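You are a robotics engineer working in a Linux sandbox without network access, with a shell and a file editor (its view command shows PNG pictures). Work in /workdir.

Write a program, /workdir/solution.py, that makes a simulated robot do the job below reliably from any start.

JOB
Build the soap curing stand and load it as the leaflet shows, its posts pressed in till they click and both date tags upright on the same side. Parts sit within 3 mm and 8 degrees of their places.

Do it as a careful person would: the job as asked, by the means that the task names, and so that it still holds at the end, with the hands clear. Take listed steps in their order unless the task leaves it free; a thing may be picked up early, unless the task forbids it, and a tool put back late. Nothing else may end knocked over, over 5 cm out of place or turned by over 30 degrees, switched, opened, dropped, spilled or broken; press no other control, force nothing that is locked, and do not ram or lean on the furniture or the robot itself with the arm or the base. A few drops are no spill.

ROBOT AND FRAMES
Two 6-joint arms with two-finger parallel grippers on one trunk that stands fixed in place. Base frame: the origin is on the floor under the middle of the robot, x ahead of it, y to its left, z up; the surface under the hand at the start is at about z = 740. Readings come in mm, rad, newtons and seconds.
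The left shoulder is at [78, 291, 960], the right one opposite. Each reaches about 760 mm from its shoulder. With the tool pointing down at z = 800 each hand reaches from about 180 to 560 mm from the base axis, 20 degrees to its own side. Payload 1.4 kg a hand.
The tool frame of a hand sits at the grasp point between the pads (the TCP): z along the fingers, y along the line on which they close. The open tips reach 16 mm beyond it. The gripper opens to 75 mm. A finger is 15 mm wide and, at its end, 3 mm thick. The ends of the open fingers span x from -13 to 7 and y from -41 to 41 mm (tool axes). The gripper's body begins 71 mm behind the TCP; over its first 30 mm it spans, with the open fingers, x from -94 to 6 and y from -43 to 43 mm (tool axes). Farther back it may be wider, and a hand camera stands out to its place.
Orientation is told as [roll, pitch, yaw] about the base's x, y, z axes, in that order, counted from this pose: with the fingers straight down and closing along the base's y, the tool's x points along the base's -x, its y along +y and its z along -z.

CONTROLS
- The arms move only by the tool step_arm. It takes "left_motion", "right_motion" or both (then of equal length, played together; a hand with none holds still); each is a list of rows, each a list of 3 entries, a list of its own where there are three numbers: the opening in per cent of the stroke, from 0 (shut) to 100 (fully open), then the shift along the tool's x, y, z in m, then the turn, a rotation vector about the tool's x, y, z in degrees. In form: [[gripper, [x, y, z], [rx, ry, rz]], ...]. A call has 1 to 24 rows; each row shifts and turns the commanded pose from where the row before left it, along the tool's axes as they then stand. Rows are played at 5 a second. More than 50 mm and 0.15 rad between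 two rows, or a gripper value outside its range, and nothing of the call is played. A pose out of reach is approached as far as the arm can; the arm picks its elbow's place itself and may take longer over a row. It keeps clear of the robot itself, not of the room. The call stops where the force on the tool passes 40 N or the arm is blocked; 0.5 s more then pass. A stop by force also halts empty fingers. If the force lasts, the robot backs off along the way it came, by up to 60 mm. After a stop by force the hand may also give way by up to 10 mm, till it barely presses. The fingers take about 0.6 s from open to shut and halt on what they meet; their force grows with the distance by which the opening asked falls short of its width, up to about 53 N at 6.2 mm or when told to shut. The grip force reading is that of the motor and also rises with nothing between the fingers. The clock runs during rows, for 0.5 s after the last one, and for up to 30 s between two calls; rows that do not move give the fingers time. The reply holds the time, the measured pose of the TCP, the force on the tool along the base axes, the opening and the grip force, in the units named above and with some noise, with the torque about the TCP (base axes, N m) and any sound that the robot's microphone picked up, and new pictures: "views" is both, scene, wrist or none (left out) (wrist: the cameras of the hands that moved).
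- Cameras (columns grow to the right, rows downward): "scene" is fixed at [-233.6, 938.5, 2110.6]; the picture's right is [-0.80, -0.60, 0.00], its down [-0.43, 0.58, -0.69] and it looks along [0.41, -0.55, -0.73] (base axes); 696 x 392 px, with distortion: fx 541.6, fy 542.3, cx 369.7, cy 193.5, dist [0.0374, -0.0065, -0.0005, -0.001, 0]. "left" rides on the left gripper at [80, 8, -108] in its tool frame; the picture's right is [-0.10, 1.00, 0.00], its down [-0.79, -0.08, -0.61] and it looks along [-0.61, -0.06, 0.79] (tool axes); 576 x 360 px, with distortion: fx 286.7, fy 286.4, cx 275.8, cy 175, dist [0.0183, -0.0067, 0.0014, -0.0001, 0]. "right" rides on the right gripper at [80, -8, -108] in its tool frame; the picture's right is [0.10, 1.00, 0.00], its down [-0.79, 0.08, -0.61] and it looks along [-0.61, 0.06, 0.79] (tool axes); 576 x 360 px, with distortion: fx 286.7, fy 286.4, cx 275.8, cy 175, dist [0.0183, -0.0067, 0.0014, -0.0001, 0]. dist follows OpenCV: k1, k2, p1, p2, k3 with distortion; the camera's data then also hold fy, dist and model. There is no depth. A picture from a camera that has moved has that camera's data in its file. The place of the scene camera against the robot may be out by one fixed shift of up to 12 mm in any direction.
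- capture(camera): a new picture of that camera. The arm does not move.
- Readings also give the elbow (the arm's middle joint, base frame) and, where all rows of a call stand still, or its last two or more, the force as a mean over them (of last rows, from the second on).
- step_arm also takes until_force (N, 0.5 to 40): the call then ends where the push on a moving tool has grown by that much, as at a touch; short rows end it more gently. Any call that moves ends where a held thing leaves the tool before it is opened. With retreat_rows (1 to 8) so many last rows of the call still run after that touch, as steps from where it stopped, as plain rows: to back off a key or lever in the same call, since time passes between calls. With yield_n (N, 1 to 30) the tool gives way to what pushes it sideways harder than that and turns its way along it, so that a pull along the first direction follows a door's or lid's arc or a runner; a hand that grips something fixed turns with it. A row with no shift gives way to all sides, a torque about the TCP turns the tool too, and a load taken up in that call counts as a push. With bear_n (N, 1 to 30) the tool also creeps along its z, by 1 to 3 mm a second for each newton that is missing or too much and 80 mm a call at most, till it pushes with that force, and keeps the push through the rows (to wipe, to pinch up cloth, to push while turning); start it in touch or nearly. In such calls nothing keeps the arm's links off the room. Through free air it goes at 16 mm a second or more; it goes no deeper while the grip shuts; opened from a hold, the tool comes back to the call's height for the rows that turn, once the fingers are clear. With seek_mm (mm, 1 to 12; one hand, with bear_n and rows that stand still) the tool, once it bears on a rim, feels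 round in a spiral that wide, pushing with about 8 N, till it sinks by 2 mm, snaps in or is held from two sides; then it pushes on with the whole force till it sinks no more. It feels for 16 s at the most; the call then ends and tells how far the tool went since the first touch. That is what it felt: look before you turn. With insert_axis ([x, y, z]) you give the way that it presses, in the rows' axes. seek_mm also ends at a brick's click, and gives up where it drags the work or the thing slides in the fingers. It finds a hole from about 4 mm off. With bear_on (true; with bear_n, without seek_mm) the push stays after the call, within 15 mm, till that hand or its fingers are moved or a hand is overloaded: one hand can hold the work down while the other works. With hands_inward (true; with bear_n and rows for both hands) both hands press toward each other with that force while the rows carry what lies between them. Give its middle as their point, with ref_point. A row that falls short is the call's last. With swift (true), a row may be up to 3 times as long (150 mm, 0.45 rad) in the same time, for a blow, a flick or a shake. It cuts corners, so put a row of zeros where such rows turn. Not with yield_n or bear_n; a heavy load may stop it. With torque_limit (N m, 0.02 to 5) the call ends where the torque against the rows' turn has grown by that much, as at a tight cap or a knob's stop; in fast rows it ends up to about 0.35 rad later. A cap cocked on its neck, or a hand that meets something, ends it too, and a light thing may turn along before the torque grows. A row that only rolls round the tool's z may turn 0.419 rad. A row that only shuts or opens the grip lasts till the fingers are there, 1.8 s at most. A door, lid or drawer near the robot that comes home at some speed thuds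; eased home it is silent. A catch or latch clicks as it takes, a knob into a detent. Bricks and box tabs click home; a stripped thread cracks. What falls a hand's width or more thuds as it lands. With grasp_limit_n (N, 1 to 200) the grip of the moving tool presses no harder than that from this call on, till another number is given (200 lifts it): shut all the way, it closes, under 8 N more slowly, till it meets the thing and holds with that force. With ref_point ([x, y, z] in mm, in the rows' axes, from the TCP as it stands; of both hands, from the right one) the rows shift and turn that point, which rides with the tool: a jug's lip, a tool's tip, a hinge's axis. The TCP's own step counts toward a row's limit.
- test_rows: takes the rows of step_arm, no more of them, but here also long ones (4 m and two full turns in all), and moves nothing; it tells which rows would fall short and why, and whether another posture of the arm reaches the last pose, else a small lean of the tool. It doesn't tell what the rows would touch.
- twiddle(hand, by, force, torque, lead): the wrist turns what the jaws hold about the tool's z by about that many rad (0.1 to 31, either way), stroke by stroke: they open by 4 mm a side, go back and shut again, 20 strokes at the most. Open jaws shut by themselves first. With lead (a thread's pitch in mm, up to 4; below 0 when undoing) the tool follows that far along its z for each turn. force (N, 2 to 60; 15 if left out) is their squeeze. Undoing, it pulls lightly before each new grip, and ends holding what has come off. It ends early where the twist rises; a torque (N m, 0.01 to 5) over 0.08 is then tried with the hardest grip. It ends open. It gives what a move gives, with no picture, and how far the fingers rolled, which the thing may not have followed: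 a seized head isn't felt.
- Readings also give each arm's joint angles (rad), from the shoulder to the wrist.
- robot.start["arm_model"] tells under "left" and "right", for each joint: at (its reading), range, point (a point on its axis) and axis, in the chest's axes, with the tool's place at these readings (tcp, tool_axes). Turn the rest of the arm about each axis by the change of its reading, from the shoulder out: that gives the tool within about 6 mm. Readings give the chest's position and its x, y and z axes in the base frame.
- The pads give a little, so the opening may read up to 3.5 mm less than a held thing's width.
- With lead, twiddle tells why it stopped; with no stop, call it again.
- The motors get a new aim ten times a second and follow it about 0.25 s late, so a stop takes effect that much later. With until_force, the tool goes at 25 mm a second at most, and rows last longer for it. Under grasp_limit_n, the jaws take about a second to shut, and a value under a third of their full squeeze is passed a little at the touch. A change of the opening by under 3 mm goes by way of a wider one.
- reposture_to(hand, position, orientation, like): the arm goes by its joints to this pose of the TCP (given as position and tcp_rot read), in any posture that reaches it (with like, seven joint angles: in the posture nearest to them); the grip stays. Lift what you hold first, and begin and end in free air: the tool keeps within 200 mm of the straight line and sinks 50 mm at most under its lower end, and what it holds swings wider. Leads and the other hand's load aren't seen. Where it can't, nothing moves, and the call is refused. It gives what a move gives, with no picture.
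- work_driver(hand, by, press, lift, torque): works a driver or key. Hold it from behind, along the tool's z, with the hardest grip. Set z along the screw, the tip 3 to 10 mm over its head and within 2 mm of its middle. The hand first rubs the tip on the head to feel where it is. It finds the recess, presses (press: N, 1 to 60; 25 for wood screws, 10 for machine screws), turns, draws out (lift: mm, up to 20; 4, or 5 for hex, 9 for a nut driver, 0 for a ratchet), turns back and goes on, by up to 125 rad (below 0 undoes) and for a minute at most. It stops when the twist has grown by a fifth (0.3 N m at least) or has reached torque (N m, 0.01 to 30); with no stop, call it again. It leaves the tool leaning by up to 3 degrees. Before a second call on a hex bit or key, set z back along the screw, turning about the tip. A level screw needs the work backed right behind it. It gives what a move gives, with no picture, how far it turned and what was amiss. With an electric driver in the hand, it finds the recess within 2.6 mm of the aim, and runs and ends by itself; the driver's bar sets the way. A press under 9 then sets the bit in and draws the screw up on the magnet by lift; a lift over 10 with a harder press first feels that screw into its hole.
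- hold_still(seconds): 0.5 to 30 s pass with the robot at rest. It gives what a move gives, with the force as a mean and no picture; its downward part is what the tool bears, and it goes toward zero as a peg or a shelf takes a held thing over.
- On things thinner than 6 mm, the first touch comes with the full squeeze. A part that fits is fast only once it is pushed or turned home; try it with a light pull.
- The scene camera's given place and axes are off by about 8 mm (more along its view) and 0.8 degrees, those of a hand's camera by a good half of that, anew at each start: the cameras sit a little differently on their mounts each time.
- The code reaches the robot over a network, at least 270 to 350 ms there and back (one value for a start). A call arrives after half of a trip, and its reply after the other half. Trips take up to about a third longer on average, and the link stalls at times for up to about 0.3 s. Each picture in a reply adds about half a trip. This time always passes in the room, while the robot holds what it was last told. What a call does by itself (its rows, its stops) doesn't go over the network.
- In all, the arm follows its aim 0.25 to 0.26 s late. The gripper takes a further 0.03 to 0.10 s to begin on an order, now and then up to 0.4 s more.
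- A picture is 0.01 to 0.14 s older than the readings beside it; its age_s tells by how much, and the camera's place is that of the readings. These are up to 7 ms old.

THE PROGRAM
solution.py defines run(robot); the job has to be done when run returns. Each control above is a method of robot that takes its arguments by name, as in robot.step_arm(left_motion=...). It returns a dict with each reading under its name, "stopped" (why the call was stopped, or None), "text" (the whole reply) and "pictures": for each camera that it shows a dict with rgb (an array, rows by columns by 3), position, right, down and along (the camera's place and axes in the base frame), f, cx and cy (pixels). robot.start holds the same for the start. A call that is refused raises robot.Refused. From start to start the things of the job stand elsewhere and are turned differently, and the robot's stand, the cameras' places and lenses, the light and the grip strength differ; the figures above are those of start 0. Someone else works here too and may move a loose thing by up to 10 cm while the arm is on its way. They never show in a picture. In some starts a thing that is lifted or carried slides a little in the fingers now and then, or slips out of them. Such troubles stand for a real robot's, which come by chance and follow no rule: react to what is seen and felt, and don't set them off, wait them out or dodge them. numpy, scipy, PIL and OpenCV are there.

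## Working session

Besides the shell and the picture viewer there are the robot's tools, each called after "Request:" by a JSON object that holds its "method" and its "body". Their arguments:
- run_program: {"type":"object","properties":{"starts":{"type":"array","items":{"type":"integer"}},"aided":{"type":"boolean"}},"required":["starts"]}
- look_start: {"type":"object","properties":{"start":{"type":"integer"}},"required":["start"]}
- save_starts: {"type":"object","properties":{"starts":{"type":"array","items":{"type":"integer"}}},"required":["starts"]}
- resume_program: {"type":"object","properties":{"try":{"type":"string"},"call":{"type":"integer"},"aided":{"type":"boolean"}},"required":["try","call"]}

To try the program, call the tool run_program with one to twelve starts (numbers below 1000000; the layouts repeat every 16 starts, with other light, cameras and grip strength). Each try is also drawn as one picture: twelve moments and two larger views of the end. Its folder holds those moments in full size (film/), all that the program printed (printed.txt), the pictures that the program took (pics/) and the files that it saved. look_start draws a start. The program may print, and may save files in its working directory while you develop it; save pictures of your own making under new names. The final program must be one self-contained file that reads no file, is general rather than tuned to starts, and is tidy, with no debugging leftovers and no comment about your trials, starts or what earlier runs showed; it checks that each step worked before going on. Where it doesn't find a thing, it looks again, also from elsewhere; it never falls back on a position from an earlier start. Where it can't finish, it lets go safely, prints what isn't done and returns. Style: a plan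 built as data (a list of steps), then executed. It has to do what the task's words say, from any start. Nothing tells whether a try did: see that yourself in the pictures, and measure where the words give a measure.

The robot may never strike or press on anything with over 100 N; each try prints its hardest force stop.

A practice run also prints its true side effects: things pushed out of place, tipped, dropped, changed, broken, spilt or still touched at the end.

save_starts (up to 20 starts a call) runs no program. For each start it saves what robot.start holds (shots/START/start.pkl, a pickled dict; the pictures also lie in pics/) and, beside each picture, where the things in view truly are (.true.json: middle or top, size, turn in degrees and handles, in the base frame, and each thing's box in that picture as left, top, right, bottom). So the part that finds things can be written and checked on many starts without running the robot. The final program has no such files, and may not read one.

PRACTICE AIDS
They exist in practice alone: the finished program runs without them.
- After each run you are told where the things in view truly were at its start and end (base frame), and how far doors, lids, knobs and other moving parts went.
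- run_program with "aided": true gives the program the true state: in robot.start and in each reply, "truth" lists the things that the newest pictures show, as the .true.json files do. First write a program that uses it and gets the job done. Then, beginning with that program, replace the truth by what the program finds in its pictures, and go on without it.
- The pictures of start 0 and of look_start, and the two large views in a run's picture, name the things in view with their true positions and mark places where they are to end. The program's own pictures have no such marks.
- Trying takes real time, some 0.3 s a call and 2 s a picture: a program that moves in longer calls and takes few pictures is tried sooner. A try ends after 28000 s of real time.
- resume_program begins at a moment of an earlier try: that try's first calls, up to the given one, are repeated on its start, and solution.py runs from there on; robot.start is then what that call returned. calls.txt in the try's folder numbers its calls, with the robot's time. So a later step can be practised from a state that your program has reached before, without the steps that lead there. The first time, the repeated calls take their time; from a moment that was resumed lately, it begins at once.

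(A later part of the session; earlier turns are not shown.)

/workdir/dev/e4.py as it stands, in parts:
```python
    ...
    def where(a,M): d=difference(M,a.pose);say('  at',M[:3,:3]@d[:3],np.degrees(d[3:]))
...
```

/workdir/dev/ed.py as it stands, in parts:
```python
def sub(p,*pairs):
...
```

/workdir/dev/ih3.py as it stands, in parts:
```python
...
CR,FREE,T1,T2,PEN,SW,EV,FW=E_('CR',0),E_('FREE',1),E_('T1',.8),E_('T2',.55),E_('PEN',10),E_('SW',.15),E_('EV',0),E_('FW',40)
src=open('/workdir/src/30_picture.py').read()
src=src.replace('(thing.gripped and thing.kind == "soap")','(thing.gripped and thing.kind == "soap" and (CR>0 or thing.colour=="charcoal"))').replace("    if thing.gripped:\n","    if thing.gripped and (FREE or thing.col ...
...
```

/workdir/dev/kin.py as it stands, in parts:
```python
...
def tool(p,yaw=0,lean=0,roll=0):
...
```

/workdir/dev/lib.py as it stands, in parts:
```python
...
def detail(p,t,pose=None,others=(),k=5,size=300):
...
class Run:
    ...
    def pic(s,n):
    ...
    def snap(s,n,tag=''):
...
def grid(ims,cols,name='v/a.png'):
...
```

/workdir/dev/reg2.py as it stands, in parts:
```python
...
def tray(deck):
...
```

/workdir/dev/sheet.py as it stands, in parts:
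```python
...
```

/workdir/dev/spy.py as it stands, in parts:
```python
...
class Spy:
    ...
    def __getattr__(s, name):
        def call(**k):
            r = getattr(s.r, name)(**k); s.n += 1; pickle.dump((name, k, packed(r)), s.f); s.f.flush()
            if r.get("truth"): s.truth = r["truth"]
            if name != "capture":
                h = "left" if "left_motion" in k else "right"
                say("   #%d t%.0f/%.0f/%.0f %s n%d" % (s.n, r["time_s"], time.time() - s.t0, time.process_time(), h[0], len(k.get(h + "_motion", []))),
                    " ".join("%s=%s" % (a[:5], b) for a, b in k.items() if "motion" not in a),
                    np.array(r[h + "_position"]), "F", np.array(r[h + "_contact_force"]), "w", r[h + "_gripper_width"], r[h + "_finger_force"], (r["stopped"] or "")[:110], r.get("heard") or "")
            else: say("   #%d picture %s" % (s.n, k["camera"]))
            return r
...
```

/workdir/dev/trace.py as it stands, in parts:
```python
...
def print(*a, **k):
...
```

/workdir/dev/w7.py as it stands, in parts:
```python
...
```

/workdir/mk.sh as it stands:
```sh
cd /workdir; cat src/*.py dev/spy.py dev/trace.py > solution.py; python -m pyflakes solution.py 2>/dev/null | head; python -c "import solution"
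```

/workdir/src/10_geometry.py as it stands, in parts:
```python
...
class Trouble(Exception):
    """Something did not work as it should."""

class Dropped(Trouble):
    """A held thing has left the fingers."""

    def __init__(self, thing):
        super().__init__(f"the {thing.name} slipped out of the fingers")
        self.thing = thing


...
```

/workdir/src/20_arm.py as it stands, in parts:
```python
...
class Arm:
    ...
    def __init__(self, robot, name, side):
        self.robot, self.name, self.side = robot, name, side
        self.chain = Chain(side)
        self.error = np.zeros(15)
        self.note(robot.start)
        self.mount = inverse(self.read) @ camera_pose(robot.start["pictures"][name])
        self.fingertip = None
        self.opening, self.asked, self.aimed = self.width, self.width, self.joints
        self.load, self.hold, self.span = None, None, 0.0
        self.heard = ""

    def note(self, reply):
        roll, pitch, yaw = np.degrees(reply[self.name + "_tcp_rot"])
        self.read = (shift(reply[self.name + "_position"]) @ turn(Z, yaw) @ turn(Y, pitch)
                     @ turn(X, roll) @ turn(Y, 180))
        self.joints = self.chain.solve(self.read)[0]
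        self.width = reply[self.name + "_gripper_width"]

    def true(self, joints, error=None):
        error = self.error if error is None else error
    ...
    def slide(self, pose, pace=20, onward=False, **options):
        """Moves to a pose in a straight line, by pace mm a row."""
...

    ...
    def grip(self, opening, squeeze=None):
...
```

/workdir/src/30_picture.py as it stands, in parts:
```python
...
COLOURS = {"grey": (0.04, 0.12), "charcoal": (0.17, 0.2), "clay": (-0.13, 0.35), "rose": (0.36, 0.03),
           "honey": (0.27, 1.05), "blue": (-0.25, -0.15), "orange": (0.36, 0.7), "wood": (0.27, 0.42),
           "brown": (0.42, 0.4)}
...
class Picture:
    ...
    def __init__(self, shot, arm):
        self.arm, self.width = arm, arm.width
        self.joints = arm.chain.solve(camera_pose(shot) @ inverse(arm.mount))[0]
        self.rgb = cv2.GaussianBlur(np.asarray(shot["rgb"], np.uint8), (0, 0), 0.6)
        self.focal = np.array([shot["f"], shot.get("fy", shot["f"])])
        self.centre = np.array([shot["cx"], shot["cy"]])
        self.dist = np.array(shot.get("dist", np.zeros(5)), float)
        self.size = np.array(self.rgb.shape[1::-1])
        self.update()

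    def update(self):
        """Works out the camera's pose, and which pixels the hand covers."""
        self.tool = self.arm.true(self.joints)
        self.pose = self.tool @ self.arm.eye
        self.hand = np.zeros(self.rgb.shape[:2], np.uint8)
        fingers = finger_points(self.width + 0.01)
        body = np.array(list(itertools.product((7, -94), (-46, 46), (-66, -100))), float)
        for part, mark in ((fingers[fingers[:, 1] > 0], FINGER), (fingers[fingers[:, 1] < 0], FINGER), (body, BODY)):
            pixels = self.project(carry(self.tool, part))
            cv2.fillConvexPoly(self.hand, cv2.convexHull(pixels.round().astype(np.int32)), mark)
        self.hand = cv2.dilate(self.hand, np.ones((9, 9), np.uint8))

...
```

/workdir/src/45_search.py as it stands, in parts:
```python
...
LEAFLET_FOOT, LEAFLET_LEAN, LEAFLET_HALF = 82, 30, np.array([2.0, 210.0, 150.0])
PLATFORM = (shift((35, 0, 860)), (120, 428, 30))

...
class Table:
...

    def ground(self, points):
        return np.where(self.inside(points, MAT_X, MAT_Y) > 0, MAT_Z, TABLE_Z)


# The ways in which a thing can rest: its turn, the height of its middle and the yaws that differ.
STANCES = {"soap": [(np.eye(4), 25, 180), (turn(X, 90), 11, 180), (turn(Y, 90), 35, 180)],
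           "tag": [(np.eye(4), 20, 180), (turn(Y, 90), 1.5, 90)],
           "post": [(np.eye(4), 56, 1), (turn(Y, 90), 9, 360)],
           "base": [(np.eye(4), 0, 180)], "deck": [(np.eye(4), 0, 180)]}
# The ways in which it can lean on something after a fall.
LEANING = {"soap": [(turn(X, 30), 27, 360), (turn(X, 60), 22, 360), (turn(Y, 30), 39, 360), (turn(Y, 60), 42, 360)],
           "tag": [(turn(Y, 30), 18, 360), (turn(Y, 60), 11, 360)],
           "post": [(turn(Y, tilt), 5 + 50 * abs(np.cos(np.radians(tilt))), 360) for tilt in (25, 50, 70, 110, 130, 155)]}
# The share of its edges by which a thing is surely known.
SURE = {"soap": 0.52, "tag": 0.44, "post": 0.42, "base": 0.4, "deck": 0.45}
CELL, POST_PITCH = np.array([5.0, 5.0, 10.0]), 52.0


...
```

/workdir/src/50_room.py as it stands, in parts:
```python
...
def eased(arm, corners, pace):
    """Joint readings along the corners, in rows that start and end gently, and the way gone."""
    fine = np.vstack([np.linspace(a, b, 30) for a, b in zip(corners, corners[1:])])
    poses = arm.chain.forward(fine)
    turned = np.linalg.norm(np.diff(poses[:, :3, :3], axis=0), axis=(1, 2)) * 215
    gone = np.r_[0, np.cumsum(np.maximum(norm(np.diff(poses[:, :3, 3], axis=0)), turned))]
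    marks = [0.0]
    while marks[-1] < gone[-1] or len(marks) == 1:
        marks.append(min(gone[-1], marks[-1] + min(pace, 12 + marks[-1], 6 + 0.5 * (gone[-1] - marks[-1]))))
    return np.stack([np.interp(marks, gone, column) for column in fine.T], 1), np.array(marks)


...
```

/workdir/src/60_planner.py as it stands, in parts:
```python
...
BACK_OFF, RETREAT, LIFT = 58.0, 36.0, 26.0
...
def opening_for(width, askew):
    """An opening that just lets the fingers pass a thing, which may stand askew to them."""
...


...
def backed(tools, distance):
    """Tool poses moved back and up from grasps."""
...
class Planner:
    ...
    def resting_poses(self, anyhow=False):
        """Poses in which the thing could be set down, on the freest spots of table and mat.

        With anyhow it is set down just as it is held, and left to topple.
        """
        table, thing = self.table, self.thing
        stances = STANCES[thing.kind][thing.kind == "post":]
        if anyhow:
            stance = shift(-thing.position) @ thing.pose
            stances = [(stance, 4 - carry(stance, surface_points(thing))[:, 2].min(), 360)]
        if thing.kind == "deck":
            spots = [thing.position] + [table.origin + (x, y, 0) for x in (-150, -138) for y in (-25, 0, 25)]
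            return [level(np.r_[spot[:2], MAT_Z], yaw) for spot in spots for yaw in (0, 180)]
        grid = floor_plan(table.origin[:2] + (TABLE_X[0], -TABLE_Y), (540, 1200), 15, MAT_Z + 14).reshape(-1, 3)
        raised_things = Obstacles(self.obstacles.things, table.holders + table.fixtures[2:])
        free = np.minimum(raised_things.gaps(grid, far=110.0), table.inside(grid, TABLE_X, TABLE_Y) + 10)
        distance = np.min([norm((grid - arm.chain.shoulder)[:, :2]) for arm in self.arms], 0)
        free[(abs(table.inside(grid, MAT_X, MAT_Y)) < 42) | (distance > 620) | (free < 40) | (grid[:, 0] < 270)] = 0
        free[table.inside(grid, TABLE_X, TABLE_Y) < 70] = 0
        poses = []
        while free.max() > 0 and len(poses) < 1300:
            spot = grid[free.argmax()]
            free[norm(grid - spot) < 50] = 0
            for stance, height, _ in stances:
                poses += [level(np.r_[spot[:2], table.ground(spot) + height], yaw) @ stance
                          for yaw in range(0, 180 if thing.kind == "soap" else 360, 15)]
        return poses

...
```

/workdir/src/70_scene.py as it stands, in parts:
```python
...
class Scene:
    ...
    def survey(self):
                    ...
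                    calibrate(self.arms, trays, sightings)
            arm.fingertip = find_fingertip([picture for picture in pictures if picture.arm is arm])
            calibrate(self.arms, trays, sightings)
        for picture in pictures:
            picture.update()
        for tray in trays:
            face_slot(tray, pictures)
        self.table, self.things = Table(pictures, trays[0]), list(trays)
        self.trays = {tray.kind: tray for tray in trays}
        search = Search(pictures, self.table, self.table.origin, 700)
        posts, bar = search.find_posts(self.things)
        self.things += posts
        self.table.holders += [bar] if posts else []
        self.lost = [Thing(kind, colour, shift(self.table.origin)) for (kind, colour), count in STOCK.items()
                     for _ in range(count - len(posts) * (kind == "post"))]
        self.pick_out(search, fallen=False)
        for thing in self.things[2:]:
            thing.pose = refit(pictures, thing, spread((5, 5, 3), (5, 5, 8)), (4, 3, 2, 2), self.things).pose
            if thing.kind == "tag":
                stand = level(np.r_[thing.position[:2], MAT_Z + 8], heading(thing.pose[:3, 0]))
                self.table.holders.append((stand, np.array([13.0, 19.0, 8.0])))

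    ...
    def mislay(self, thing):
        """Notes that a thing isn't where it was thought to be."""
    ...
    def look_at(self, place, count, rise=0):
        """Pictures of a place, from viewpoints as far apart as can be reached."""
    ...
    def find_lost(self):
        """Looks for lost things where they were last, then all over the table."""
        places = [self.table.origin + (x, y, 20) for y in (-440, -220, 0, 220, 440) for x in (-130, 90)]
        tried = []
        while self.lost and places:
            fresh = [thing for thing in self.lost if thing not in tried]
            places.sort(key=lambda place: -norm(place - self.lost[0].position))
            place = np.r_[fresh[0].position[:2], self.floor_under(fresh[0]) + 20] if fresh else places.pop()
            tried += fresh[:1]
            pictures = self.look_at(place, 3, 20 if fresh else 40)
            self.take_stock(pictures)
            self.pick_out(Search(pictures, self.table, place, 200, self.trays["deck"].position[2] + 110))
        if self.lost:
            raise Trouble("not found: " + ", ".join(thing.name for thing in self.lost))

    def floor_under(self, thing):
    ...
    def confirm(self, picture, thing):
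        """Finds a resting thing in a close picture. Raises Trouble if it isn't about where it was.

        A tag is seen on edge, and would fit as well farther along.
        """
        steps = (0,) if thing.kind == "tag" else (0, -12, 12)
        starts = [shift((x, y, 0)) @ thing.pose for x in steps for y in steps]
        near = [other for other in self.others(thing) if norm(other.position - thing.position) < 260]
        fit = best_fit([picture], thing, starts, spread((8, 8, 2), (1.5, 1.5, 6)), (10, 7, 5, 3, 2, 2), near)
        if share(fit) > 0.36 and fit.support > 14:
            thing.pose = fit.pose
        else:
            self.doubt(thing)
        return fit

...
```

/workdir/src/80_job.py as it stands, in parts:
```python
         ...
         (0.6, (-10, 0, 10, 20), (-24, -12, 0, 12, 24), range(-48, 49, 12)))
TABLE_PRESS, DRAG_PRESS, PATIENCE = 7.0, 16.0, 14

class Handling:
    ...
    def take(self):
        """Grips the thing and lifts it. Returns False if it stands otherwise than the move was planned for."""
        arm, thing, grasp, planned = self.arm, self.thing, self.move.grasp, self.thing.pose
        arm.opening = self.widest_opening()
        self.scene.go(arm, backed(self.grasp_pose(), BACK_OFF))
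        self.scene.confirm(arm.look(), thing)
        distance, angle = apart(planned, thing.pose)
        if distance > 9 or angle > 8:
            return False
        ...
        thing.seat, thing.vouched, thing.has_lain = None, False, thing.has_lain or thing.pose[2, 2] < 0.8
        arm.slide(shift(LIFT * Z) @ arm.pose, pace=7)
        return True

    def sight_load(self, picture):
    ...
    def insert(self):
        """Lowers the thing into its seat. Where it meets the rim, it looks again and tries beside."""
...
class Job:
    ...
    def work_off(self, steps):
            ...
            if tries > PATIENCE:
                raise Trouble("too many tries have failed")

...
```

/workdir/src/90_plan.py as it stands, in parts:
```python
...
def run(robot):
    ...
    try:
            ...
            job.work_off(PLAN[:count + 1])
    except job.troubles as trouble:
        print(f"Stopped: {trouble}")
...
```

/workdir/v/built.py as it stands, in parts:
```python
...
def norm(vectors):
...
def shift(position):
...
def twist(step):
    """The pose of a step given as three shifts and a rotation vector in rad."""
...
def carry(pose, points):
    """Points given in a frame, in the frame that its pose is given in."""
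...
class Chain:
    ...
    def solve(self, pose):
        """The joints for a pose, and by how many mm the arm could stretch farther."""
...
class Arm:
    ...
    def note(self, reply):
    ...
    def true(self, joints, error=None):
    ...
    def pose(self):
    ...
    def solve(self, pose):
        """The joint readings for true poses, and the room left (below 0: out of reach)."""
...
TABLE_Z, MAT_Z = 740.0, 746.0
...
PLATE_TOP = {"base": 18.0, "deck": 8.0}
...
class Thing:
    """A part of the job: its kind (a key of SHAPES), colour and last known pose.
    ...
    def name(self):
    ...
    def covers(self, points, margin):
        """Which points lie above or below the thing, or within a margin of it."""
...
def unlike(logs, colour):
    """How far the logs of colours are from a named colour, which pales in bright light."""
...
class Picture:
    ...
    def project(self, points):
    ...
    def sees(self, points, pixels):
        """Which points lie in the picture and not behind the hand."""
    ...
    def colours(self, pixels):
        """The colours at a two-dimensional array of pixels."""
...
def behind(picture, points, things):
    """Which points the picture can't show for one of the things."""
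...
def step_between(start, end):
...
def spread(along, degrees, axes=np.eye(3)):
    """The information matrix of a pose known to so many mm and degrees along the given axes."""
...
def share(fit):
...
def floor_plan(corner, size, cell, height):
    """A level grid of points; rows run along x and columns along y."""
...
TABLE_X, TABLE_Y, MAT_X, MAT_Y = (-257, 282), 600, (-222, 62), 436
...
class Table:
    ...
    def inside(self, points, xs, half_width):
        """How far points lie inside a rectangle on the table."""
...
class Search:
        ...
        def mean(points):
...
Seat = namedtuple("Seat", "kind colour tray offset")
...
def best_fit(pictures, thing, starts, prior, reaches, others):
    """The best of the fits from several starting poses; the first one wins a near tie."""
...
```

```bash
cd /workdir/dev; cat > w8.py <<'E'
from lib import *
R=Run(sys.argv[1]);n=int(sys.argv[2]);name,k,r=R.L[n];print(r['text'][:900])
h='left' if 'left_motion' in k else 'right';a=R.A[h]
for m in range(n-1,0,-1):
    if R.L[m][0]=='step_arm': a.note(R.L[m][2]);break
M=a.read
T,H,tab=R.snap(n-1)
for g,s,t in k[h+'_motion']:
    M=M@twist(np.r_[np.array(s)*1000,np.radians(t)]);q,st=a.chain.solve(M);P=a.true(q)
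    print(M[:3,3],'true',P[:3,3],'q',q,'stretch %.1f'%st,'step %.0f %.1f'%(norm(np.array(s))*1000,norm(np.array(t))))
print(r[h+'_position'],r[h+'_joint angles'])
E
timeout 100 python w8.py 021_start33 570
```

```text
time_s: 1096.6
left_position: [250.1, 439.3, 1017.2]
left_tcp_rot: [-0.004, -0.216, 0.445]
left_contact_force: [-0.1, -0.4, 0.1]
left_ft_torque: [0.0, 0.0, 0.01]
left_gripper_width: 0.0
left_finger_force: 24.9
left_joint angles: [-0.628, -0.157, 0.0, 1.806, 1.281, 1.529, -0.18]
left_elbow: [45.6, 285.6, 1222.3]
right_position: [523.6, -50.2, 960.3]
right_tcp_rot: [-0.051, -0.516, 1.552]
right_contact_force: [2.2, 1.5, -1.3]
right_ft_torque: [0.01, 0.03, 0.03]
right_gripper_width: 0.0
right_finger_force: 26.2
right_joint angles: [0.426, 1.056, 0.0, 0.314, 1.482, 1.134, -1.047]
right_elbow: [288.1, -197.7, 1091.3]
right hand out of reach, approached as far as the arm can: row 17 (row 17: the arm can't take that pose from this posture; short by 5.0 mm and 0.0 rad)
right joints allow a turn about the tool's z of: [0.0, -0.873]
chest position: [0.1, -0.1, 959.9]
chest axes: [[1.0, 0.0, 0.0], 
[ 402.8  -286.01  817.21] true [ 402.32 -287.3   818.32] q [-0.1   0.45  1.96  0.75  1.02 -1.6 ] stretch 180.0 step 12 0.0
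[ 407.24 -286.47  840.79] true [ 406.27 -287.7   841.76] q [-0.1   0.41  1.9   0.84  1.02 -1.6 ] stretch 168.3 step 24 0.0
[ 410.   -286.75  872.65] true [ 408.5  -287.92  873.45] q [-0.1   0.37  1.82  0.96  1.02 -1.6 ] stretch 153.6 step 32 0.0
[ 409.24 -286.67  904.63] true [ 407.34 -287.8   905.29] q [-0.1   0.33  1.75  1.08  1.02 -1.6 ] stretch 139.8 step 32 0.0
[ 405.1  -286.25  936.34] true [ 402.9  -287.36  936.91] q [-0.1   0.29  1.67  1.2   1.02 -1.6 ] stretch 126.8 step 32 0.0
[ 406.15 -281.35  960.8 ] true [ 403.82 -282.41  961.36] q [-0.09  0.28  1.59  1.28  1.03 -1.58] stretch 113.2 step 25 0.3
[ 431.   -261.41  963.47] true [ 428.8  -262.21  964.13] q [-0.02  0.35  1.48  1.27  1.04 -1.52] stretch 96.4 step 32 1.3
[ 453.35 -238.59  965.18] true [ 451.25 -239.15  965.92] q [ 0.04  0.42  1.38  1.26  1.05 -1.46] stretch 81.1 step 32 1.2
[ 472.93 -213.32  966.03] true [ 470.94 -213.64  966.82] q [ 0.11  0.49  1.27  1.25  1.07 -1.4 ] stretch 67.3 step 32 1.2
[ 489.59 -186.01  966.1 ] true [ 487.67 -186.09  966.92] q [ 0.17  0.56  1.17  1.24  1.08 -1.35] stretch 55.0 step 32 1.1
[ 503.2  -157.07  965.46] true [ 501.35 -156.93  966.29] q [ 0.23  0.62  1.07  1.23  1.09 -1.29] stretch 44.1 step 32 1.1
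[ 513.69 -126.88  964.19] true [ 511.89 -126.52  965.02] q [ 0.29  0.69  0.98  1.22  1.1  -1.24] stretch 34.5 step 32 1.1
[521.04 -95.8  962.36] true [519.28 -95.23 963.18] q [ 0.34  0.75  0.88  1.21  1.12 -1.18] stretch 26.2 step 32 1.1
[525.26 -64.17 960.03] true [523.53 -63.4  960.83] q [ 0.4   0.81  0.79  1.2   1.13 -1.13] stretch 19.2 step 32 1.1
[526.42 -37.38 957.74] true [524.71 -36.44 958.52] q [ 0.45  0.87  0.71  1.2   1.14 -1.09] stretch 14.1 step 27 0.9
[529.38 -32.51 957.4 ] true [527.69 -31.53 958.19] q [ 0.45  0.9   0.65  1.22  1.14 -1.08] stretch 10.6 step 6 0.1
[532.34 -27.64 957.05] true [530.68 -26.61 957.86] q [ 0.46  0.94  0.57  1.25  1.14 -1.08] stretch 7.1 step 6 0.1
[533.64 -26.99 956.9 ] true [532.   -25.95 957.72] q [ 0.46  0.96  0.54  1.26  1.14 -1.08] stretch 5.9 step 1 0.0
[523.6, -50.2, 960.3] [0.426, 1.056, 0.0, 0.314, 1.482, 1.134, -1.047]
```

```bash
cd /workdir; cat > dev/w9.py <<'E'
import re,glob,numpy as np
for f in sorted(glob.glob('/workdir/runs/02[01]_*/log.txt')):
    L=open(f).read().split('\n');name=None;out=[]
    for i,l in enumerate(L):
        if l.startswith('MOVE'): name=' '.join(l.split()[1:3])
        if 'grasp=' in l and i+1<len(L) and ' n4 ' in L[i+1]:
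            g=lambda s:[np.array(x.split(),float) for x in re.findall(r'\[([^\]]*)\]',s)[:2]]
            a,b=g(l),g(L[i+1]);d=b[0]-a[0]
            out.append('%s %.0f/%.0f'%('tag' if 'tag' in name else name[:2] if 'soap' not in name else 's',26-d[2],b[1][2]))
    print(f[14:25],' '.join(out))
E
timeout 60 python dev/w9.py; cd dev; AT="(639,67,771)" timeout 100 python w7.py 021_start47 rose 462 479 545; awk '/#458 /,/#482 /' ../runs/021_start47/log.txt | cut -c1-230
```

```text
020_start17 s 4/-2 s 1/-2 s 3/-3 s 4/-2 s 2/-2 s 4/-3 s 3/-2 s 2/-3 s 6/-2 s 11/-2 s 2/-3 tag 1/-4 po 2/-2 po 4/-2 po 1/-2 po 2/-2 de 6/-4 s 1/-2 s 2/-2 s 2/-2 s 6/-2 s 6/-2 s 4/-3 tag 1/-2
020_start19 s 2/-2 s 2/-3 s 5/-2 s 2/-3 s 1/-3 s 4/-3 s 2/-1 tag 1/-2 po 4/-1 po 1/-2 po 2/-2 po 4/-1 de 5/-5 de 7/-4 s 3/-2 s 1/-3 s 6/-1 s 2/-4 s 3/-2 s 8/-4 tag 1/-2
020_start26 s 6/-3 s 2/-2 s 3/-3 s 3/-3 s 3/-2 s 3/-3 tag 1/-2 tag 2/-2 po 2/-0 po 6/-1 po 2/-1 po 5/-2 de 5/-4 s 3/-4 s 4/-3 s 3/-5 s 6/-2 s 5/-4 s 7/-3 tag 1/-1
020_start31 s 3/-3 s 5/-2 s 4/-3 s 4/-2 s 6/-2 s 4/-3 s 4/-3 tag 3/-1 s 4/-3 po 2/-2 po 4/-1 po 4/-3 po 3/-3 de 2/-5 s 3/-2 s 5/-2 s 5/-3 s 4/-1 s 5/-2 s 2/-4 tag 2/-2 tag 1/-1 tag 2/-2
021_start27 s 2/-2 s 2/-2 s 2/-3 s 4/-2 s 1/-2 s 3/-2 tag 1/-2 po -3/-1 po 1/-1 po 1/-2 po 1/-2 de 4/-5 s 2/-2 s 2/-2 s 1/-3 s 5/-2 s 4/-2 s 4/-2 tag 1/-1
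021_start33 s 4/-2 s 4/-2 s 4/-3 s 4/-3 s 6/-2 s 5/-2 s 8/-3 s 2/-2 tag 1/-2 po 2/-2 po 4/-2 po 1/-1 po 6/-2 de 7/-4 s 4/-2 s 2/-3 s 4/-1 s 3/-3 s 2/-2 s 3/-2 s 2/-3 s 2/-2 s 1/-2 s 2/-3 s 3/-2 tag 7/-15
021_start35 s 1/-2 s 2/-1 s 4/-3 s 2/-2 s 3/-2 s 5/-3 tag 1/-2 po 3/-3 po 1/-2 po 2/-2 po 5/-2 de 6/-4 s 2/-2 s 2/-2 s 6/-3 s 3/-3 s 2/-2 s 6/-2 tag 2/-2
021_start47 s 6/-2 s 3/-2 s 4/-1 s 2/-3 s 4/-1 s 8/-0 s 4/-3 tag 3/-1 po 4/-3 po 3/-1 po 5/-1 po 4/-2 de 2/-4 s 4/-1 s 3/-3 s 2/-3 s 5/-2 s 7/-3 s 4/-2 s 5/-2 tag 2/-2
462 [([640.0, 67.0, 765.0], 68.0, 0)] [(array([638.79,  66.32, 764.15]), np.float64(158.2107020930358))]
479 [([640.0, 67.0, 765.0], 68.0, 0)] [(array([637.73,  68.22, 760.63]), np.float64(157.95683605313891))]
545 [([664.0, 56.0, 765.0], 68.0, 0)] [(array([664.36,  56.48, 759.62]), np.float64(-21.97241072486089))]
   #458 t896/704/104 r n1  [ 531.3 -258.2  892.2] F [-1.7  0.2  1.4] w 29.6 0.1  
   #459 t898/705/104 r n5  [ 523.3 -257.8  924.3] F [-1.1 -1.4 -0.4] w 29.6 0.0  
   #460 picture right
  tray [-0.4  1.3  0.3 -0.  -0.   0.1]
MOVE rose soap [638.8  66.3 764.1] right w22 lean 51>52 askew 20 cost 3.5 SEAT [ 534.8 -186.7  879. ]
   #461 t905/711/106 r n20  [581.9  75.5 853.8] F [-0.1  0.8  0.9] w 69.9 0.1  
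   #462 picture right
  MISLAY rose soap [638.8  66.3 764.1]
!! Trying again: the rose soap is not seen in its place
   #463 t908/714/106 r n6  [515.1  38.1 917.8] F [-4.2 -2.8 -1.3] w 0.2 0.0  
   #464 picture right
   #465 t912/717/106 r n13  [579.1 -46.3 919.8] F [-4.8 -0.9 -2. ] w 0.2 0.0  
   #466 picture right
   #467 t918/724/106 r n24  [ 445.6 -362.6 1019.9] F [ 5.3 -0.4  2.7] w 0.2 0.0  
   #468 t921/725/106 r n7  [ 256.  -441.8 1018.8] F [-0.1 -0.7  0.2] w 0.2 0.0  
   #469 t924/727/106 l n14  [534.6 140.9 921. ] F [-4.2  0.5 -1.3] w 0.1 44.8  
   #470 picture left
  STOCK [('deck', 'S'), ('rose s', 'L')]
  FOUND [] lost ['rose soap']
   #471 t929/734/109 l n6  [548.5 116.3 928.1] F [-4.4  1.5 -1.7] w 0.1 44.7  
   #472 picture left
   #473 t932/736/109 l n9  [482.7  27.5 927.4] F [ 2.9 -1.7  0.7] w 0.1 44.8  
   #474 picture left
   #475 t937/740/109 l n16  [ 247.5  438.6 1017.5] F [-0.5 -1.2 -1.6] w 0.1 44.0  
   #476 t941/742/109 r n16  [502.7 -64.3 936. ] F [ 0.4 -0.6  1.9] w 0.2 0.1  
   #477 picture right
  STOCK [('deck', 'S'), ('honey ', 'S'), ('rose s', 'L')]
  FOUND [('rose soap', [638.0, 68.0, 761.0], [0.03, -0.01, 1.0], False)] lost []
MOVE rose soap [637.7  68.2 760.6] right w22 lean 51>52 askew 20 cost 3.7 SEAT [ 534.8 -186.7  879. ]
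   #478 t948/750/112 r n11  [581.9  78.4 846.4] F [ 0.2 -0.4  0.3] w 70.4 0.1  
   #479 picture right
  MISLAY rose soap [637.7  68.2 760.6]
!! Trying again: the rose soap is not seen in its place
   #480 t951/752/112 r n11  [552.2 -21.4 920.2] F [-3.8 -1.8 -1.7] w 0.9 0.1  
   #481 picture right
   #482 t954/755/113 r n9  [505.1  71.5 919.4] F [-0.2  0.  -0.5] w 0.9 0.0  
```

View /workdir/v/a.png

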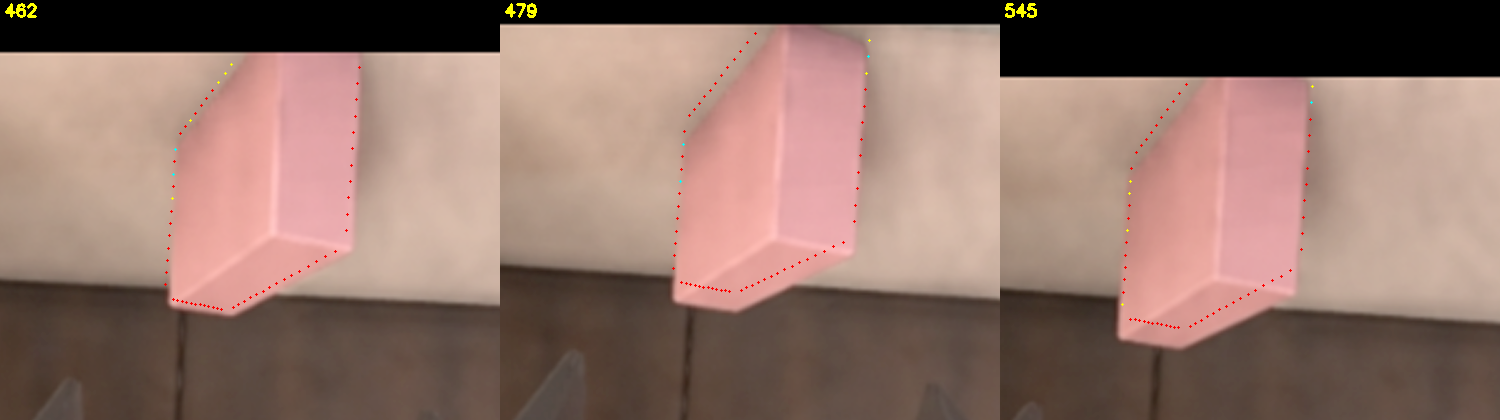

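```bash
cd /workdir/dev; cat ld.py; cat > w10.py <<'E'
from ld import *
R=Run(sys.argv[1]);ims=[]
for n in map(int,sys.argv[2:]):
    p=R.pic(n);x=[y for y in R.S if y[0]==n and y[1].startswith('confirm')][0];T=[]
    for k,col,M,seat in x[3]: T.append(Thing(k,col,M));T[-1].seat=seat and Seat(*seat)
    C=[t for t in T if 'confirm '+t.name==x[1]];t=min(C,key=lambda t:norm(t.position-p.tool[:3,3]))
    steps=(0,-12,12);starts=[shift((a,b,0))@t.pose for a in steps for b in steps]
    near=[o for o in T if o is not t and norm(o.position-t.position)<260]
    fit=best_fit([p],t,starts,spread((8,8,2),(1.5,1.5,6)),(10,7,5,3,2,2),near)
    print(n,share(fit),fit.support,fit.samples,step_between(t.pose,fit.pose)*[1,1,1,57,57,57])
    im=detail(p,t,fit.pose,near,3,420);ims.append(im)
    logs=np.log(p.colours(p.project(carry(fit.pose,np.array([[[0,0,25],[0,11,0],[0,-11,0],[-35,0,0],[35,0,0],[0,40,-25],[0,-40,-25.]]]))))[0]+6)
    print(np.c_[logs[:,0]-logs[:,1],logs[:,1]-logs[:,2],logs[:,1],unlike(logs,t.colour)])
grid(ims,3)
E
timeout 100 python w10.py 021_start47 462 479 545
```

```text
from lib import *
def loadstate(R,n):
    """picture, things, held thing with the pose after the fit"""
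    p=R.pic(n);c=[x for x in R.S if x[0]==n and x[1] in('tray','load')] or [x for x in R.S if x[0]>=n][:1]
    x=c[-1];T=[]
    for k,col,M,seat in x[3]: T.append(Thing(k,col,M));T[-1].seat=seat and Seat(*seat)
    hold=dict(x[4]).get(p.arm.name);t=None
    if hold is not None:
        M=p.tool@hold;mv=[y for y in R.S if y[0]<=n and y[1]=='load'][-1]
        t=min(T,key=lambda t:norm(t.position-M[:3,3])) if x[1]=='tray' else None
        if t: t.pose=M
    return p,T,t
def crop(p,things,T,centre,k=3,w=500,h=420):
    c=p.project(centre);o=c-np.array([w,h])/2/k
    im=cv2.warpAffine(p.rgb,np.array([[k,0,-o[0]*k],[0,k,-o[1]*k]],float),(w,h),flags=cv2.INTER_CUBIC)
    im=(255*(im/255.)**float(os.environ.get('G',0.7))).astype(np.uint8)
    for t in things:
        pts,nr,kd=visible_edges(p,t,t.pose,[u for u in T if u is not t])
        if len(pts):
            ac=unit((nr@p.pose[:3,:3])[:,:2]);px=p.project(pts);off,cl=match_edges(p,t,px,ac,kd,2)
            for u,f,wt in zip(px,off,cl):
                g=wt*np.exp(-.5*(f/.6)**2);cv2.circle(im,tuple(np.round((u-o)*k).astype(int).tolist()),1,(0,255,255) if g>.5 else (255,0,0) if wt<.5 else (255,255,0),-1)
    return im
if __name__=='__main__':
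    R=Run(sys.argv[1]);ims=[]
    for n in map(int,sys.argv[2:]):
        p,T,t=loadstate(R,n);c=t.position if t else carry(p.tool,20*Z)
        ims.append(label(crop(p,([t] if t else [])+[u for u in T if u.kind in TRAY_TOP and os.environ.get('T')],T,c,float(os.environ.get('K',2.5))),n))
        if t:
            u=min([u for u in R.truth(n) if t.kind in u['name']],key=lambda u:norm(np.array(u['centre'])-t.position),default=None)
            b=[v for v in R.truth(n) if 'base' in v['name']]
            print(n,t.position,'tilt %.0f'%np.degrees(np.arccos(abs(t.pose[2,2]))),'true',u and (u['centre'],u['tilt'],u['yaw']),'base',b and (b[0]['centre'],b[0]['yaw']))
    grid(ims,int(os.environ.get('C',3)))
462 0.3149305384579165 18.89583230747499 60 [-3.27  1.43  2.38 -0.57 -0.4  -0.42]
[[ 0.47  0.06  4.93  0.11]
 [ 0.48  0.07  4.93  0.12]
 [ 0.44 -0.03  5.    0.1 ]
 [ 0.47  0.07  4.97  0.12]
 [ 0.44 -0.02  4.96  0.09]
 [ 0.22  0.15  5.12  0.13]
 [ 0.24  0.12  4.85  0.14]]
479 0.20713186060319888 14.499230242223922 70 [ 5.53  0.65  0.79  0.05 -0.22 -1.14]
[[ 0.48  0.05  4.95  0.12]
 [ 0.49  0.07  4.93  0.13]
 [ 0.44 -0.02  5.    0.09]
 [ 0.48  0.07  4.96  0.12]
 [ 0.45 -0.02  4.96  0.1 ]
 [ 0.23  0.15  5.11  0.12]
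 [ 0.25  0.11  4.82  0.12]]
545 0.19990361188710903 14.39306005587185 72 [11.59 -0.44  3.47 -0.21 -0.37 -3.01]
[[ 0.48  0.06  4.87  0.13]
 [ 0.44 -0.01  4.98  0.09]
 [ 0.49  0.08  4.84  0.13]
 [ 0.46 -0.01  4.89  0.1 ]
 [ 0.48  0.08  4.91  0.12]
 [ 0.24  0.14  4.68  0.14]
 [ 0.24  0.15  4.97  0.14]]
```

```bash
cd /workdir/dev; ls ../runs; cat > w11.py <<'E'
from lib import *
for d in sys.argv[1:]:
    R=Run(d);x=[y for y in R.S if y[1]=='survey'][0];T,H,tab=R.snap(x[0],'survey')
    g=floor_plan(tab.origin[:2]+(TABLE_X[0],-TABLE_Y),(540,1200),10,TABLE_Z).reshape(-1,3)
    tg=g[(tab.inside(g,MAT_X,MAT_Y)<-25)&(tab.inside(g,TABLE_X,TABLE_Y)>25)&((abs(g[:,1]-tab.leaflet[0][1,3])>240)|(g[:,0]<tab.origin[0]+80))]
    mg=g[tab.inside(g,MAT_X,MAT_Y)>20]+6*Z
    out={'left':[],'right':[]}
    caps=[n for n in range(1,min(len(R.L),700)) if R.L[n][0]=='capture']
    for n in caps[:21]+caps[21::4]:
        p=R.pic(n);row=[n]
        for pts in (tg,mg):
            px=p.project(pts);s=p.sees(pts,px)
            if s.sum()>60:
                l=np.log(p.colours(px[s][None])[0]+6);row+=list(np.median(np.c_[l[:,0]-l[:,1],l[:,1]-l[:,2],l[:,1]],0))
            else: row+=[np.nan]*3
        out[p.arm.name].append(row)
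    for h in out:
        a=np.array(out[h]);s=a[:,0]<=x[0]
        print(d,h[0],'survey',np.nanmedian(a[s,1:],0),'sd',np.nanstd(a[s,1:4],0),'later',np.nanmedian(a[~s,1:],0),'sd',np.nanstd(a[~s,1:4],0))
E
timeout 500 python w11.py 021_start47 021_start35 021_start27 020_start17 020_start19 020_start26 020_start31 017_start9 017_start4 2>&1 | grep -v -i warn
```

```text
002_start3
003_start0
004_start7
005_start0
005_start11
005_start14
005_start7
006_start7
007_start12
007_start13
007_start14
007_start15
007_start2
007_start3
007_start5
007_start6
007_start8
007_start9
008_start0
008_start10
008_start7
009_start0
009_start1
009_start11
009_start3
009_start5
009_start7
010_start0
011_start0
012_start5
013_start5
014_start1
014_start12
014_start15
014_start2
014_start5
014_start9
015_start5
016_start0
016_start11
016_start6
016_start7
017_start3
017_start4
017_start9
018_start15
019_start0
019_start7
020_start17
020_start19
020_start26
020_start31
021_start27
021_start33
021_start35
021_start47
021_start47 l survey [0.13 0.1  4.91 0.28 0.33 4.53] sd [0.02 0.08 0.18] later [0.16 0.11 4.72 0.07 0.17 4.71] sd [0.02 0.05 0.14]
021_start47 r survey [0.2  0.15 4.93 0.26 0.29 4.75] sd [0.03 0.06 0.31] later [0.19 0.13 5.01 0.2  0.24 4.78] sd [0.05 0.18 0.32]
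021_start35 l survey [0.09 0.09 5.09 0.08 0.15 4.77] sd [0.   0.01 0.12] later [0.09 0.1  5.01 0.16 0.29 4.74] sd [0.01 0.03 0.2 ]
021_start35 r survey [0.15 0.12 5.02 0.19 0.26 4.76] sd [0.01 0.02 0.11] later [0.16 0.11 5.03 0.07 0.13 4.84] sd [0.01 0.02 0.14]
021_start27 l survey [0.12 0.13 5.16 0.14 0.32 4.8 ] sd [0.02 0.02 0.18] later [0.12 0.12 5.16 0.02 0.11 4.96] sd [0.05 0.11 0.17]
021_start27 r survey [0.11 0.15 4.99 0.1  0.32 4.8 ] sd [0.03 0.01 0.17] later [0.12 0.14 4.92 0.02 0.14 4.85] sd [0.01 0.02 0.15]
020_start17 l survey [0.1  0.09 5.06 0.26 0.33 4.63] sd [0.04 0.14 0.22] later [0.1  0.09 5.   0.44 0.47 4.13] sd [0.02 0.06 0.2 ]
020_start17 r survey [0.13 0.2  4.91 0.2  0.33 4.82] sd [0.02 0.04 0.24] later [0.12 0.15 5.06 0.25 0.45 4.5 ] sd [0.03 0.17 0.24]
020_start19 l survey [0.04 0.05 5.08 0.06 0.13 4.71] sd [0.02 0.04 0.21] later [0.05 0.05 5.02 0.38 0.42 4.16] sd [0.08 0.13 0.07]
020_start19 r survey [0.13 0.11 4.95 0.14 0.27 4.79] sd [0.03 0.05 0.23] later [0.14 0.19 4.87 0.06 0.17 4.74] sd [0.05 0.09 0.51]
020_start26 l survey [0.15 0.14 5.17 0.2  0.28 4.77] sd [0.04 0.06 0.3 ] later [0.21 0.17 4.92 0.07 0.14 4.77] sd [0.07 0.13 0.29]
020_start26 r survey [0.16 0.22 5.03 0.14 0.19 4.8 ] sd [0.03 0.05 0.25] later [0.17 0.26 5.05 0.04 0.17 4.83] sd [0.05 0.15 0.29]
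020_start31 l survey [0.14 0.16 5.08 0.25 0.31 4.78] sd [0.01 0.03 0.12] later [0.14 0.17 5.06 0.05 0.14 4.77] sd [0.1  0.13 0.45]
020_start31 r survey [0.12 0.16 4.98 0.16 0.28 4.8 ] sd [0.01 0.04 0.15] later [0.13 0.16 4.88 0.15 0.22 4.84] sd [0.03 0.08 0.19]
017_start9 l survey [0.04 0.08 5.13 0.16 0.21 4.79] sd [0.   0.01 0.16] later [0.04 0.09 5.09 0.14 0.32 4.41] sd [0.07 0.12 0.09]
017_start9 r survey [0.07 0.1  5.1  0.15 0.24 4.84] sd [0.01 0.02 0.23] later [0.07 0.11 5.01 0.11 0.35 4.69] sd [0.07 0.18 0.15]
017_start4 l survey [0.16 0.1  4.93 0.31 0.35 4.66] sd [0.01 0.02 0.14] later [0.19 0.07 4.91 0.47 0.42 4.27] sd [0.12 0.06 0.12]
017_start4 r survey [0.15 0.11 4.93 0.19 0.33 4.7 ] sd [0.04 0.02 0.15] later [0.15 0.13 4.87 0.21 0.24 4.63] sd [0.06 0.09 0.23]
```

```bash
cd /workdir/dev; cat > w12.py <<'E'
from lib import *
rows=[]
for d in sorted(os.listdir('../runs')):
    if not os.path.exists('../runs/%s/state.pkl'%d) or d[:3]<'008': continue
    try:
        R=Run(d);x=[y for y in R.S if y[1]=='survey'][0];T,H,tab=R.snap(x[0],'survey')
    except Exception as e: continue
    g=floor_plan(tab.origin[:2]+(TABLE_X[0],-TABLE_Y),(540,1200),10,TABLE_Z).reshape(-1,3)
    tg=g[(tab.inside(g,MAT_X,MAT_Y)<-25)&(tab.inside(g,TABLE_X,TABLE_Y)>25)&((abs(g[:,1]-tab.leaflet[0][1,3])>240)|(g[:,0]<tab.origin[0]+80))]
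    out={'left':{},'right':{}}
    for n in range(1,x[0]+1):
        if R.L[n][0]!='capture': continue
        p=R.pic(n)
        sets=[('table',tg,[])]
        for t in T:
            if t.kind in('soap','tag','post'):
                c,h=t.shape.boxes[0];sets.append((t.colour,carry(t.pose,c+h*np.array(list(itertools.product((-.5,0,.5),repeat=3)))),[u for u in T if u is not t]))
            else: sets.append((t.kind,carry(t.pose,np.array([(x_,y_,PLATE_TOP[t.kind]) for x_ in(-15,0,15) for y_ in (-170,-150,150,170)],float)),[u for u in T if u is not t]))
        for nm,pts,o in sets:
            px=p.project(pts);s=p.sees(pts,px)&~behind(p,pts,o)&(norm(pts-p.pose[:3,3])<(450 if nm!='table' else 900))
            if s.sum()>3:
                l=np.log(p.colours(px[s][None])[0]+6);out[p.arm.name].setdefault(nm,[]).append(np.c_[l[:,0]-l[:,1],l[:,1]-l[:,2],l[:,1]])
    for h in out: rows.append((d,h,{k:np.median(np.vstack(v),0) for k,v in out[h].items()}))
pickle.dump(rows,open('../v/cols.pkl','wb'))
for k in ('table','rose','honey','clay','charcoal','blue','orange','wood','base','deck'):
    A=np.array([np.r_[r['table'],r[k]] for d,h,r in rows if k in r])
    print(k,len(A),'mean',A[:,3:].mean(0),'sd',A[:,3:].std(0),'sd after',(A[:,3:]-A[:,:3]).std(0),'slope',[round(np.polyfit(A[:,i],A[:,3+i],1)[0],2) for i in range(3)],'range',A[:,3:5].min(0),A[:,3:5].max(0))
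E
timeout 550 python w12.py 2>&1 | grep -v -i warn
```

```text
table 60 mean [0.11 0.13 5.06] sd [0.04 0.03 0.12] sd after [0. 0. 0.] slope [np.float64(1.0), np.float64(1.0), np.float64(1.0)] range [0.04 0.05] [0.21 0.23]
rose 46 mean [0.35 0.03 5.03] sd [0.05 0.03 0.09] sd after [0.03 0.02 0.09] slope [np.float64(0.95), np.float64(0.72), np.float64(0.5)] range [ 0.23 -0.05] [0.46 0.13]
honey 34 mean [0.25 0.99 5.02] sd [0.06 0.08 0.25] sd after [0.05 0.06 0.22] slope [np.float64(1.17), np.float64(1.35), np.float64(0.85)] range [0.16 0.86] [0.37 1.15]
clay 60 mean [-0.12  0.36  5.01] sd [0.03 0.04 0.16] sd after [0.02 0.03 0.12] slope [np.float64(0.87), np.float64(0.98), np.float64(0.98)] range [-0.19  0.25] [0.   0.49]
charcoal 60 mean [0.13 0.14 4.  ] sd [0.04 0.09 0.23] sd after [0.04 0.08 0.2 ] slope [np.float64(0.76), np.float64(1.16), np.float64(0.88)] range [ 0.03 -0.02] [0.23 0.47]
blue 30 mean [-0.15 -0.12  4.89] sd [0.03 0.04 0.17] sd after [0.03 0.04 0.11] slope [np.float64(0.56), np.float64(0.3), np.float64(0.96)] range [-0.2  -0.19] [-0.06 -0.07]
orange 29 mean [0.38 0.64 4.8 ] sd [0.03 0.04 0.13] sd after [0.03 0.04 0.12] slope [np.float64(0.69), np.float64(0.38), np.float64(0.51)] range [0.32 0.56] [0.48 0.72]
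wood 46 mean [0.3  0.46 4.97] sd [0.03 0.04 0.11] sd after [0.03 0.04 0.12] slope [np.float64(0.57), np.float64(0.69), np.float64(0.46)] range [0.23 0.37] [0.39 0.55]
base 60 mean [0.45 0.49 4.39] sd [0.03 0.03 0.13] sd after [0.01 0.03 0.12] slope [np.float64(0.78), np.float64(0.64), np.float64(0.53)] range [0.39 0.41] [0.54 0.58]
deck 60 mean [0.3  0.46 4.97] sd [0.03 0.03 0.13] sd after [0.04 0.03 0.16] slope [np.float64(0.45), np.float64(0.33), np.float64(0.2)] range [0.22 0.39] [0.41 0.53]
```

```bash
cd /workdir; cat dev/ed.py; cat > /tmp/e1.py <<'E'
import sys;sys.path.insert(0,'/workdir/dev')
from ed import *
sub('src/10_geometry.py','''class Dropped(Trouble):''','''class Hopeless(Exception):
    """The job can't be finished."""


class Dropped(Trouble):''')
sub('src/20_arm.py','''        self.fingertip = None
''','''        self.fingertip, self.white_balance = None, np.ones(3)
''','''        self.width = reply[self.name + "_gripper_width"]
''','''        self.width = reply[self.name + "_gripper_width"]
        self.force = np.array(reply[self.name + "_contact_force"])
''')
sub('src/30_picture.py','''        self.rgb = cv2.GaussianBlur(np.asarray(shot["rgb"], np.uint8), (0, 0), 0.6)
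''','''        self.raw = cv2.GaussianBlur(np.asarray(shot["rgb"], np.uint8), (0, 0), 0.6)
''','''self.size = np.array(self.rgb.shape[1::-1])''','''self.size = np.array(self.raw.shape[1::-1])''',
'''        """Works out the camera's pose, and which pixels the hand covers."""
''','''        """Works out the true colours, the camera's pose, and which pixels the hand covers."""
        self.rgb = cv2.transform(self.raw, np.diag(self.arm.white_balance))
''')
sub('src/45_search.py','''PLATFORM = (''','''# The table's colour, in the terms of COLOURS.
TABLE_TINT = (0.1, 0.125)
PLATFORM = (''','''    def ground(self, points):
        return np.where(self.inside(points, MAT_X, MAT_Y) > 0, MAT_Z, TABLE_Z)
''','''    def ground(self, points):
        return np.where(self.inside(points, MAT_X, MAT_Y) > 0, MAT_Z, TABLE_Z)

    def grid(self, cell, height):
        return floor_plan(self.origin[:2] + (TABLE_X[0], -TABLE_Y), (540, 2 * TABLE_Y), cell, height).reshape(-1, 3)

    def white_balance(self, pictures):
        """The gains of red, green and blue that give the bare table its colour in one camera's pictures."""
        points, logs = self.grid(10, TABLE_Z), []
        bare = (self.inside(points, MAT_X, MAT_Y) < -25) & (self.inside(points, TABLE_X, TABLE_Y) > 25)
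        points = points[bare & ((abs(points - self.leaflet[0][:3, 3])[:, 1] > 240) | (points[:, 0] < self.origin[0]))]
        for picture in pictures:
            pixels = picture.project(points)
            logs.append(np.log(picture.colours(pixels[None])[0] + 6)[picture.sees(points, pixels)])
        red, green, blue = np.vstack(logs).T
        return np.exp([TABLE_TINT[0] - np.median(red - green), 0, np.median(green - blue) - TABLE_TINT[1]])
''')
sub('src/60_planner.py','''        grid = floor_plan(table.origin[:2] + (TABLE_X[0], -TABLE_Y), (540, 1200), 15, MAT_Z + 14).reshape(-1, 3)
''','''        grid = table.grid(15, MAT_Z + 14)
''')
sub('src/70_scene.py','''        self.trays = {tray.kind: tray for tray in trays}
''','''        self.trays = {tray.kind: tray for tray in trays}
        for arm in self.arms:
            arm.white_balance = self.table.white_balance([picture for picture in pictures if picture.arm is arm])
        for picture in pictures:
            picture.update()
''','''        """Looks for lost things where they were last, then all over the table."""
        places = [self.table.origin + (x, y, 20) for y in (-440, -220, 0, 220, 440) for x in (-130, 90)]
        tried = []
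''','''        """Looks for lost things, and once more from elsewhere if need be."""
        self.sweep((-130, 90), (-440, -220, 0, 220, 440), 0)
        self.sweep((-170, -10, 150), (-500, -330, -110, 110, 330, 500), 25)
        if self.lost:
            raise Hopeless("not found: " + ", ".join(thing.name for thing in self.lost))

    def sweep(self, xs, ys, rise):
        """Looks for lost things where they were last, then at places all over the table."""
        places, tried = [self.table.origin + (x, y, 20) for x in xs for y in ys], []
''','''self.look_at(place, 3, 20 if fresh else 40)''','''self.look_at(place, 3, rise + (20 if fresh else 40))''',
'''        if self.lost:
            raise Trouble("not found: " + ", ".join(thing.name for thing in self.lost))
''','',
'''        A tag is seen on edge, and would fit as well farther along.
        """
        steps = (0,) if thing.kind == "tag" else (0, -12, 12)
''','''        A standing tag is seen on edge, and would fit as well farther along or turned.
        """
        steps, yaw = ((0,), 1.5) if thing.kind == "tag" and thing.pose[2, 2] > 0.9 else ((0, -12, 12), 6)
''','''spread((8, 8, 2), (1.5, 1.5, 6)), (10, 7, 5, 3, 2, 2), near)''','''spread((8, 8, 2), (1.5, 1.5, yaw)), (10, 7, 5, 3, 2, 2), near)''')
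sub('src/50_room.py','''    """Joint readings along the corners, in rows that start and end gently, and the way gone."""
''','''    """Joint readings along the corners, in rows that start and end gently, and the way gone.

    A nearly stretched arm goes slowly, since its elbow swings far for a short step.
    """
''','''    marks = [0.0]
    while marks[-1] < gone[-1] or len(marks) == 1:
        marks.append(min(gone[-1], marks[-1] + min(pace, 12 + marks[-1], 6 + 0.5 * (gone[-1] - marks[-1]))))
''','''    paces = np.minimum(pace, np.minimum(12 + gone, 6 + 0.5 * (gone[-1] - gone)))
    paces, marks = np.minimum(paces, 7 + 0.5 * arm.chain.solve(poses)[1]), [0.0]
    while marks[-1] < gone[-1] or len(marks) == 1:
        marks.append(min(gone[-1], marks[-1] + np.interp(marks[-1], gone, paces)))
''')
sub('src/80_job.py','''        arm.slide(shift(LIFT * Z) @ arm.pose, pace=7)
        return True
''','''        self.lift()
        return True

    def lift(self):
        """Lifts the gripped thing. If it is jammed where it stands, it is let go for a new grip."""
        arm, thing, rest = self.arm, self.thing, self.arm.pose
        arm.slide(shift(LIFT * Z) @ rest, pace=7)
        if arm.force[2] < -JAM_FORCE and not thing.failures:
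            arm.load = None
            arm.slide(arm.pose, onward=True)
            arm.grip(opening_for(self.move.grasp.width, self.move.askew))
            arm.slide(backed(arm.pose, BACK_OFF), pace=10)
            self.scene.mislay(thing)
            raise Trouble(f"the {thing.name} is jammed")
''','''TABLE_PRESS, DRAG_PRESS, PATIENCE = 7.0, 16.0, 14''','''TABLE_PRESS, DRAG_PRESS, JAM_FORCE, PATIENCE = 7.0, 16.0, 11.0, 14''',
'''raise Trouble("too many tries have failed")''','''raise Hopeless("too many tries have failed")''')
sub('src/90_plan.py','''    except job.troubles as trouble:''','''    except (Hopeless, *job.troubles) as trouble:''')
sub('dev/spy.py','''            r = getattr(s.r, name)(**k); s.n += 1;''','''            if s.n > 1300: raise RuntimeError("too many calls")
            r = getattr(s.r, name)(**k); s.n += 1;''')
E
python /tmp/e1.py; sh mk.sh; grep -n "Trouble(" src/70_scene.py
```

```text
def sub(p,*pairs):
    p='/workdir/'+p;s=open(p).read()
    for a,b in zip(pairs[::2],pairs[1::2]):
        assert s.count(a)==1,(p,a,s.count(a));s=s.replace(a,b)
    open(p,'w').write(s)
def between(p,a,b,new):
    p='/workdir/'+p;s=open(p).read();i=s.index(a);j=s.index(b,i) if b else len(s);open(p,'w').write(s[:i]+new+s[j:])
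66:            raise Trouble("the arm was stopped on its way")
71:            raise Trouble("a place is out of reach")
87:        raise Trouble("base and deck were not found")
277:            raise Trouble(f"the {thing.name} is not seen in its place")
```

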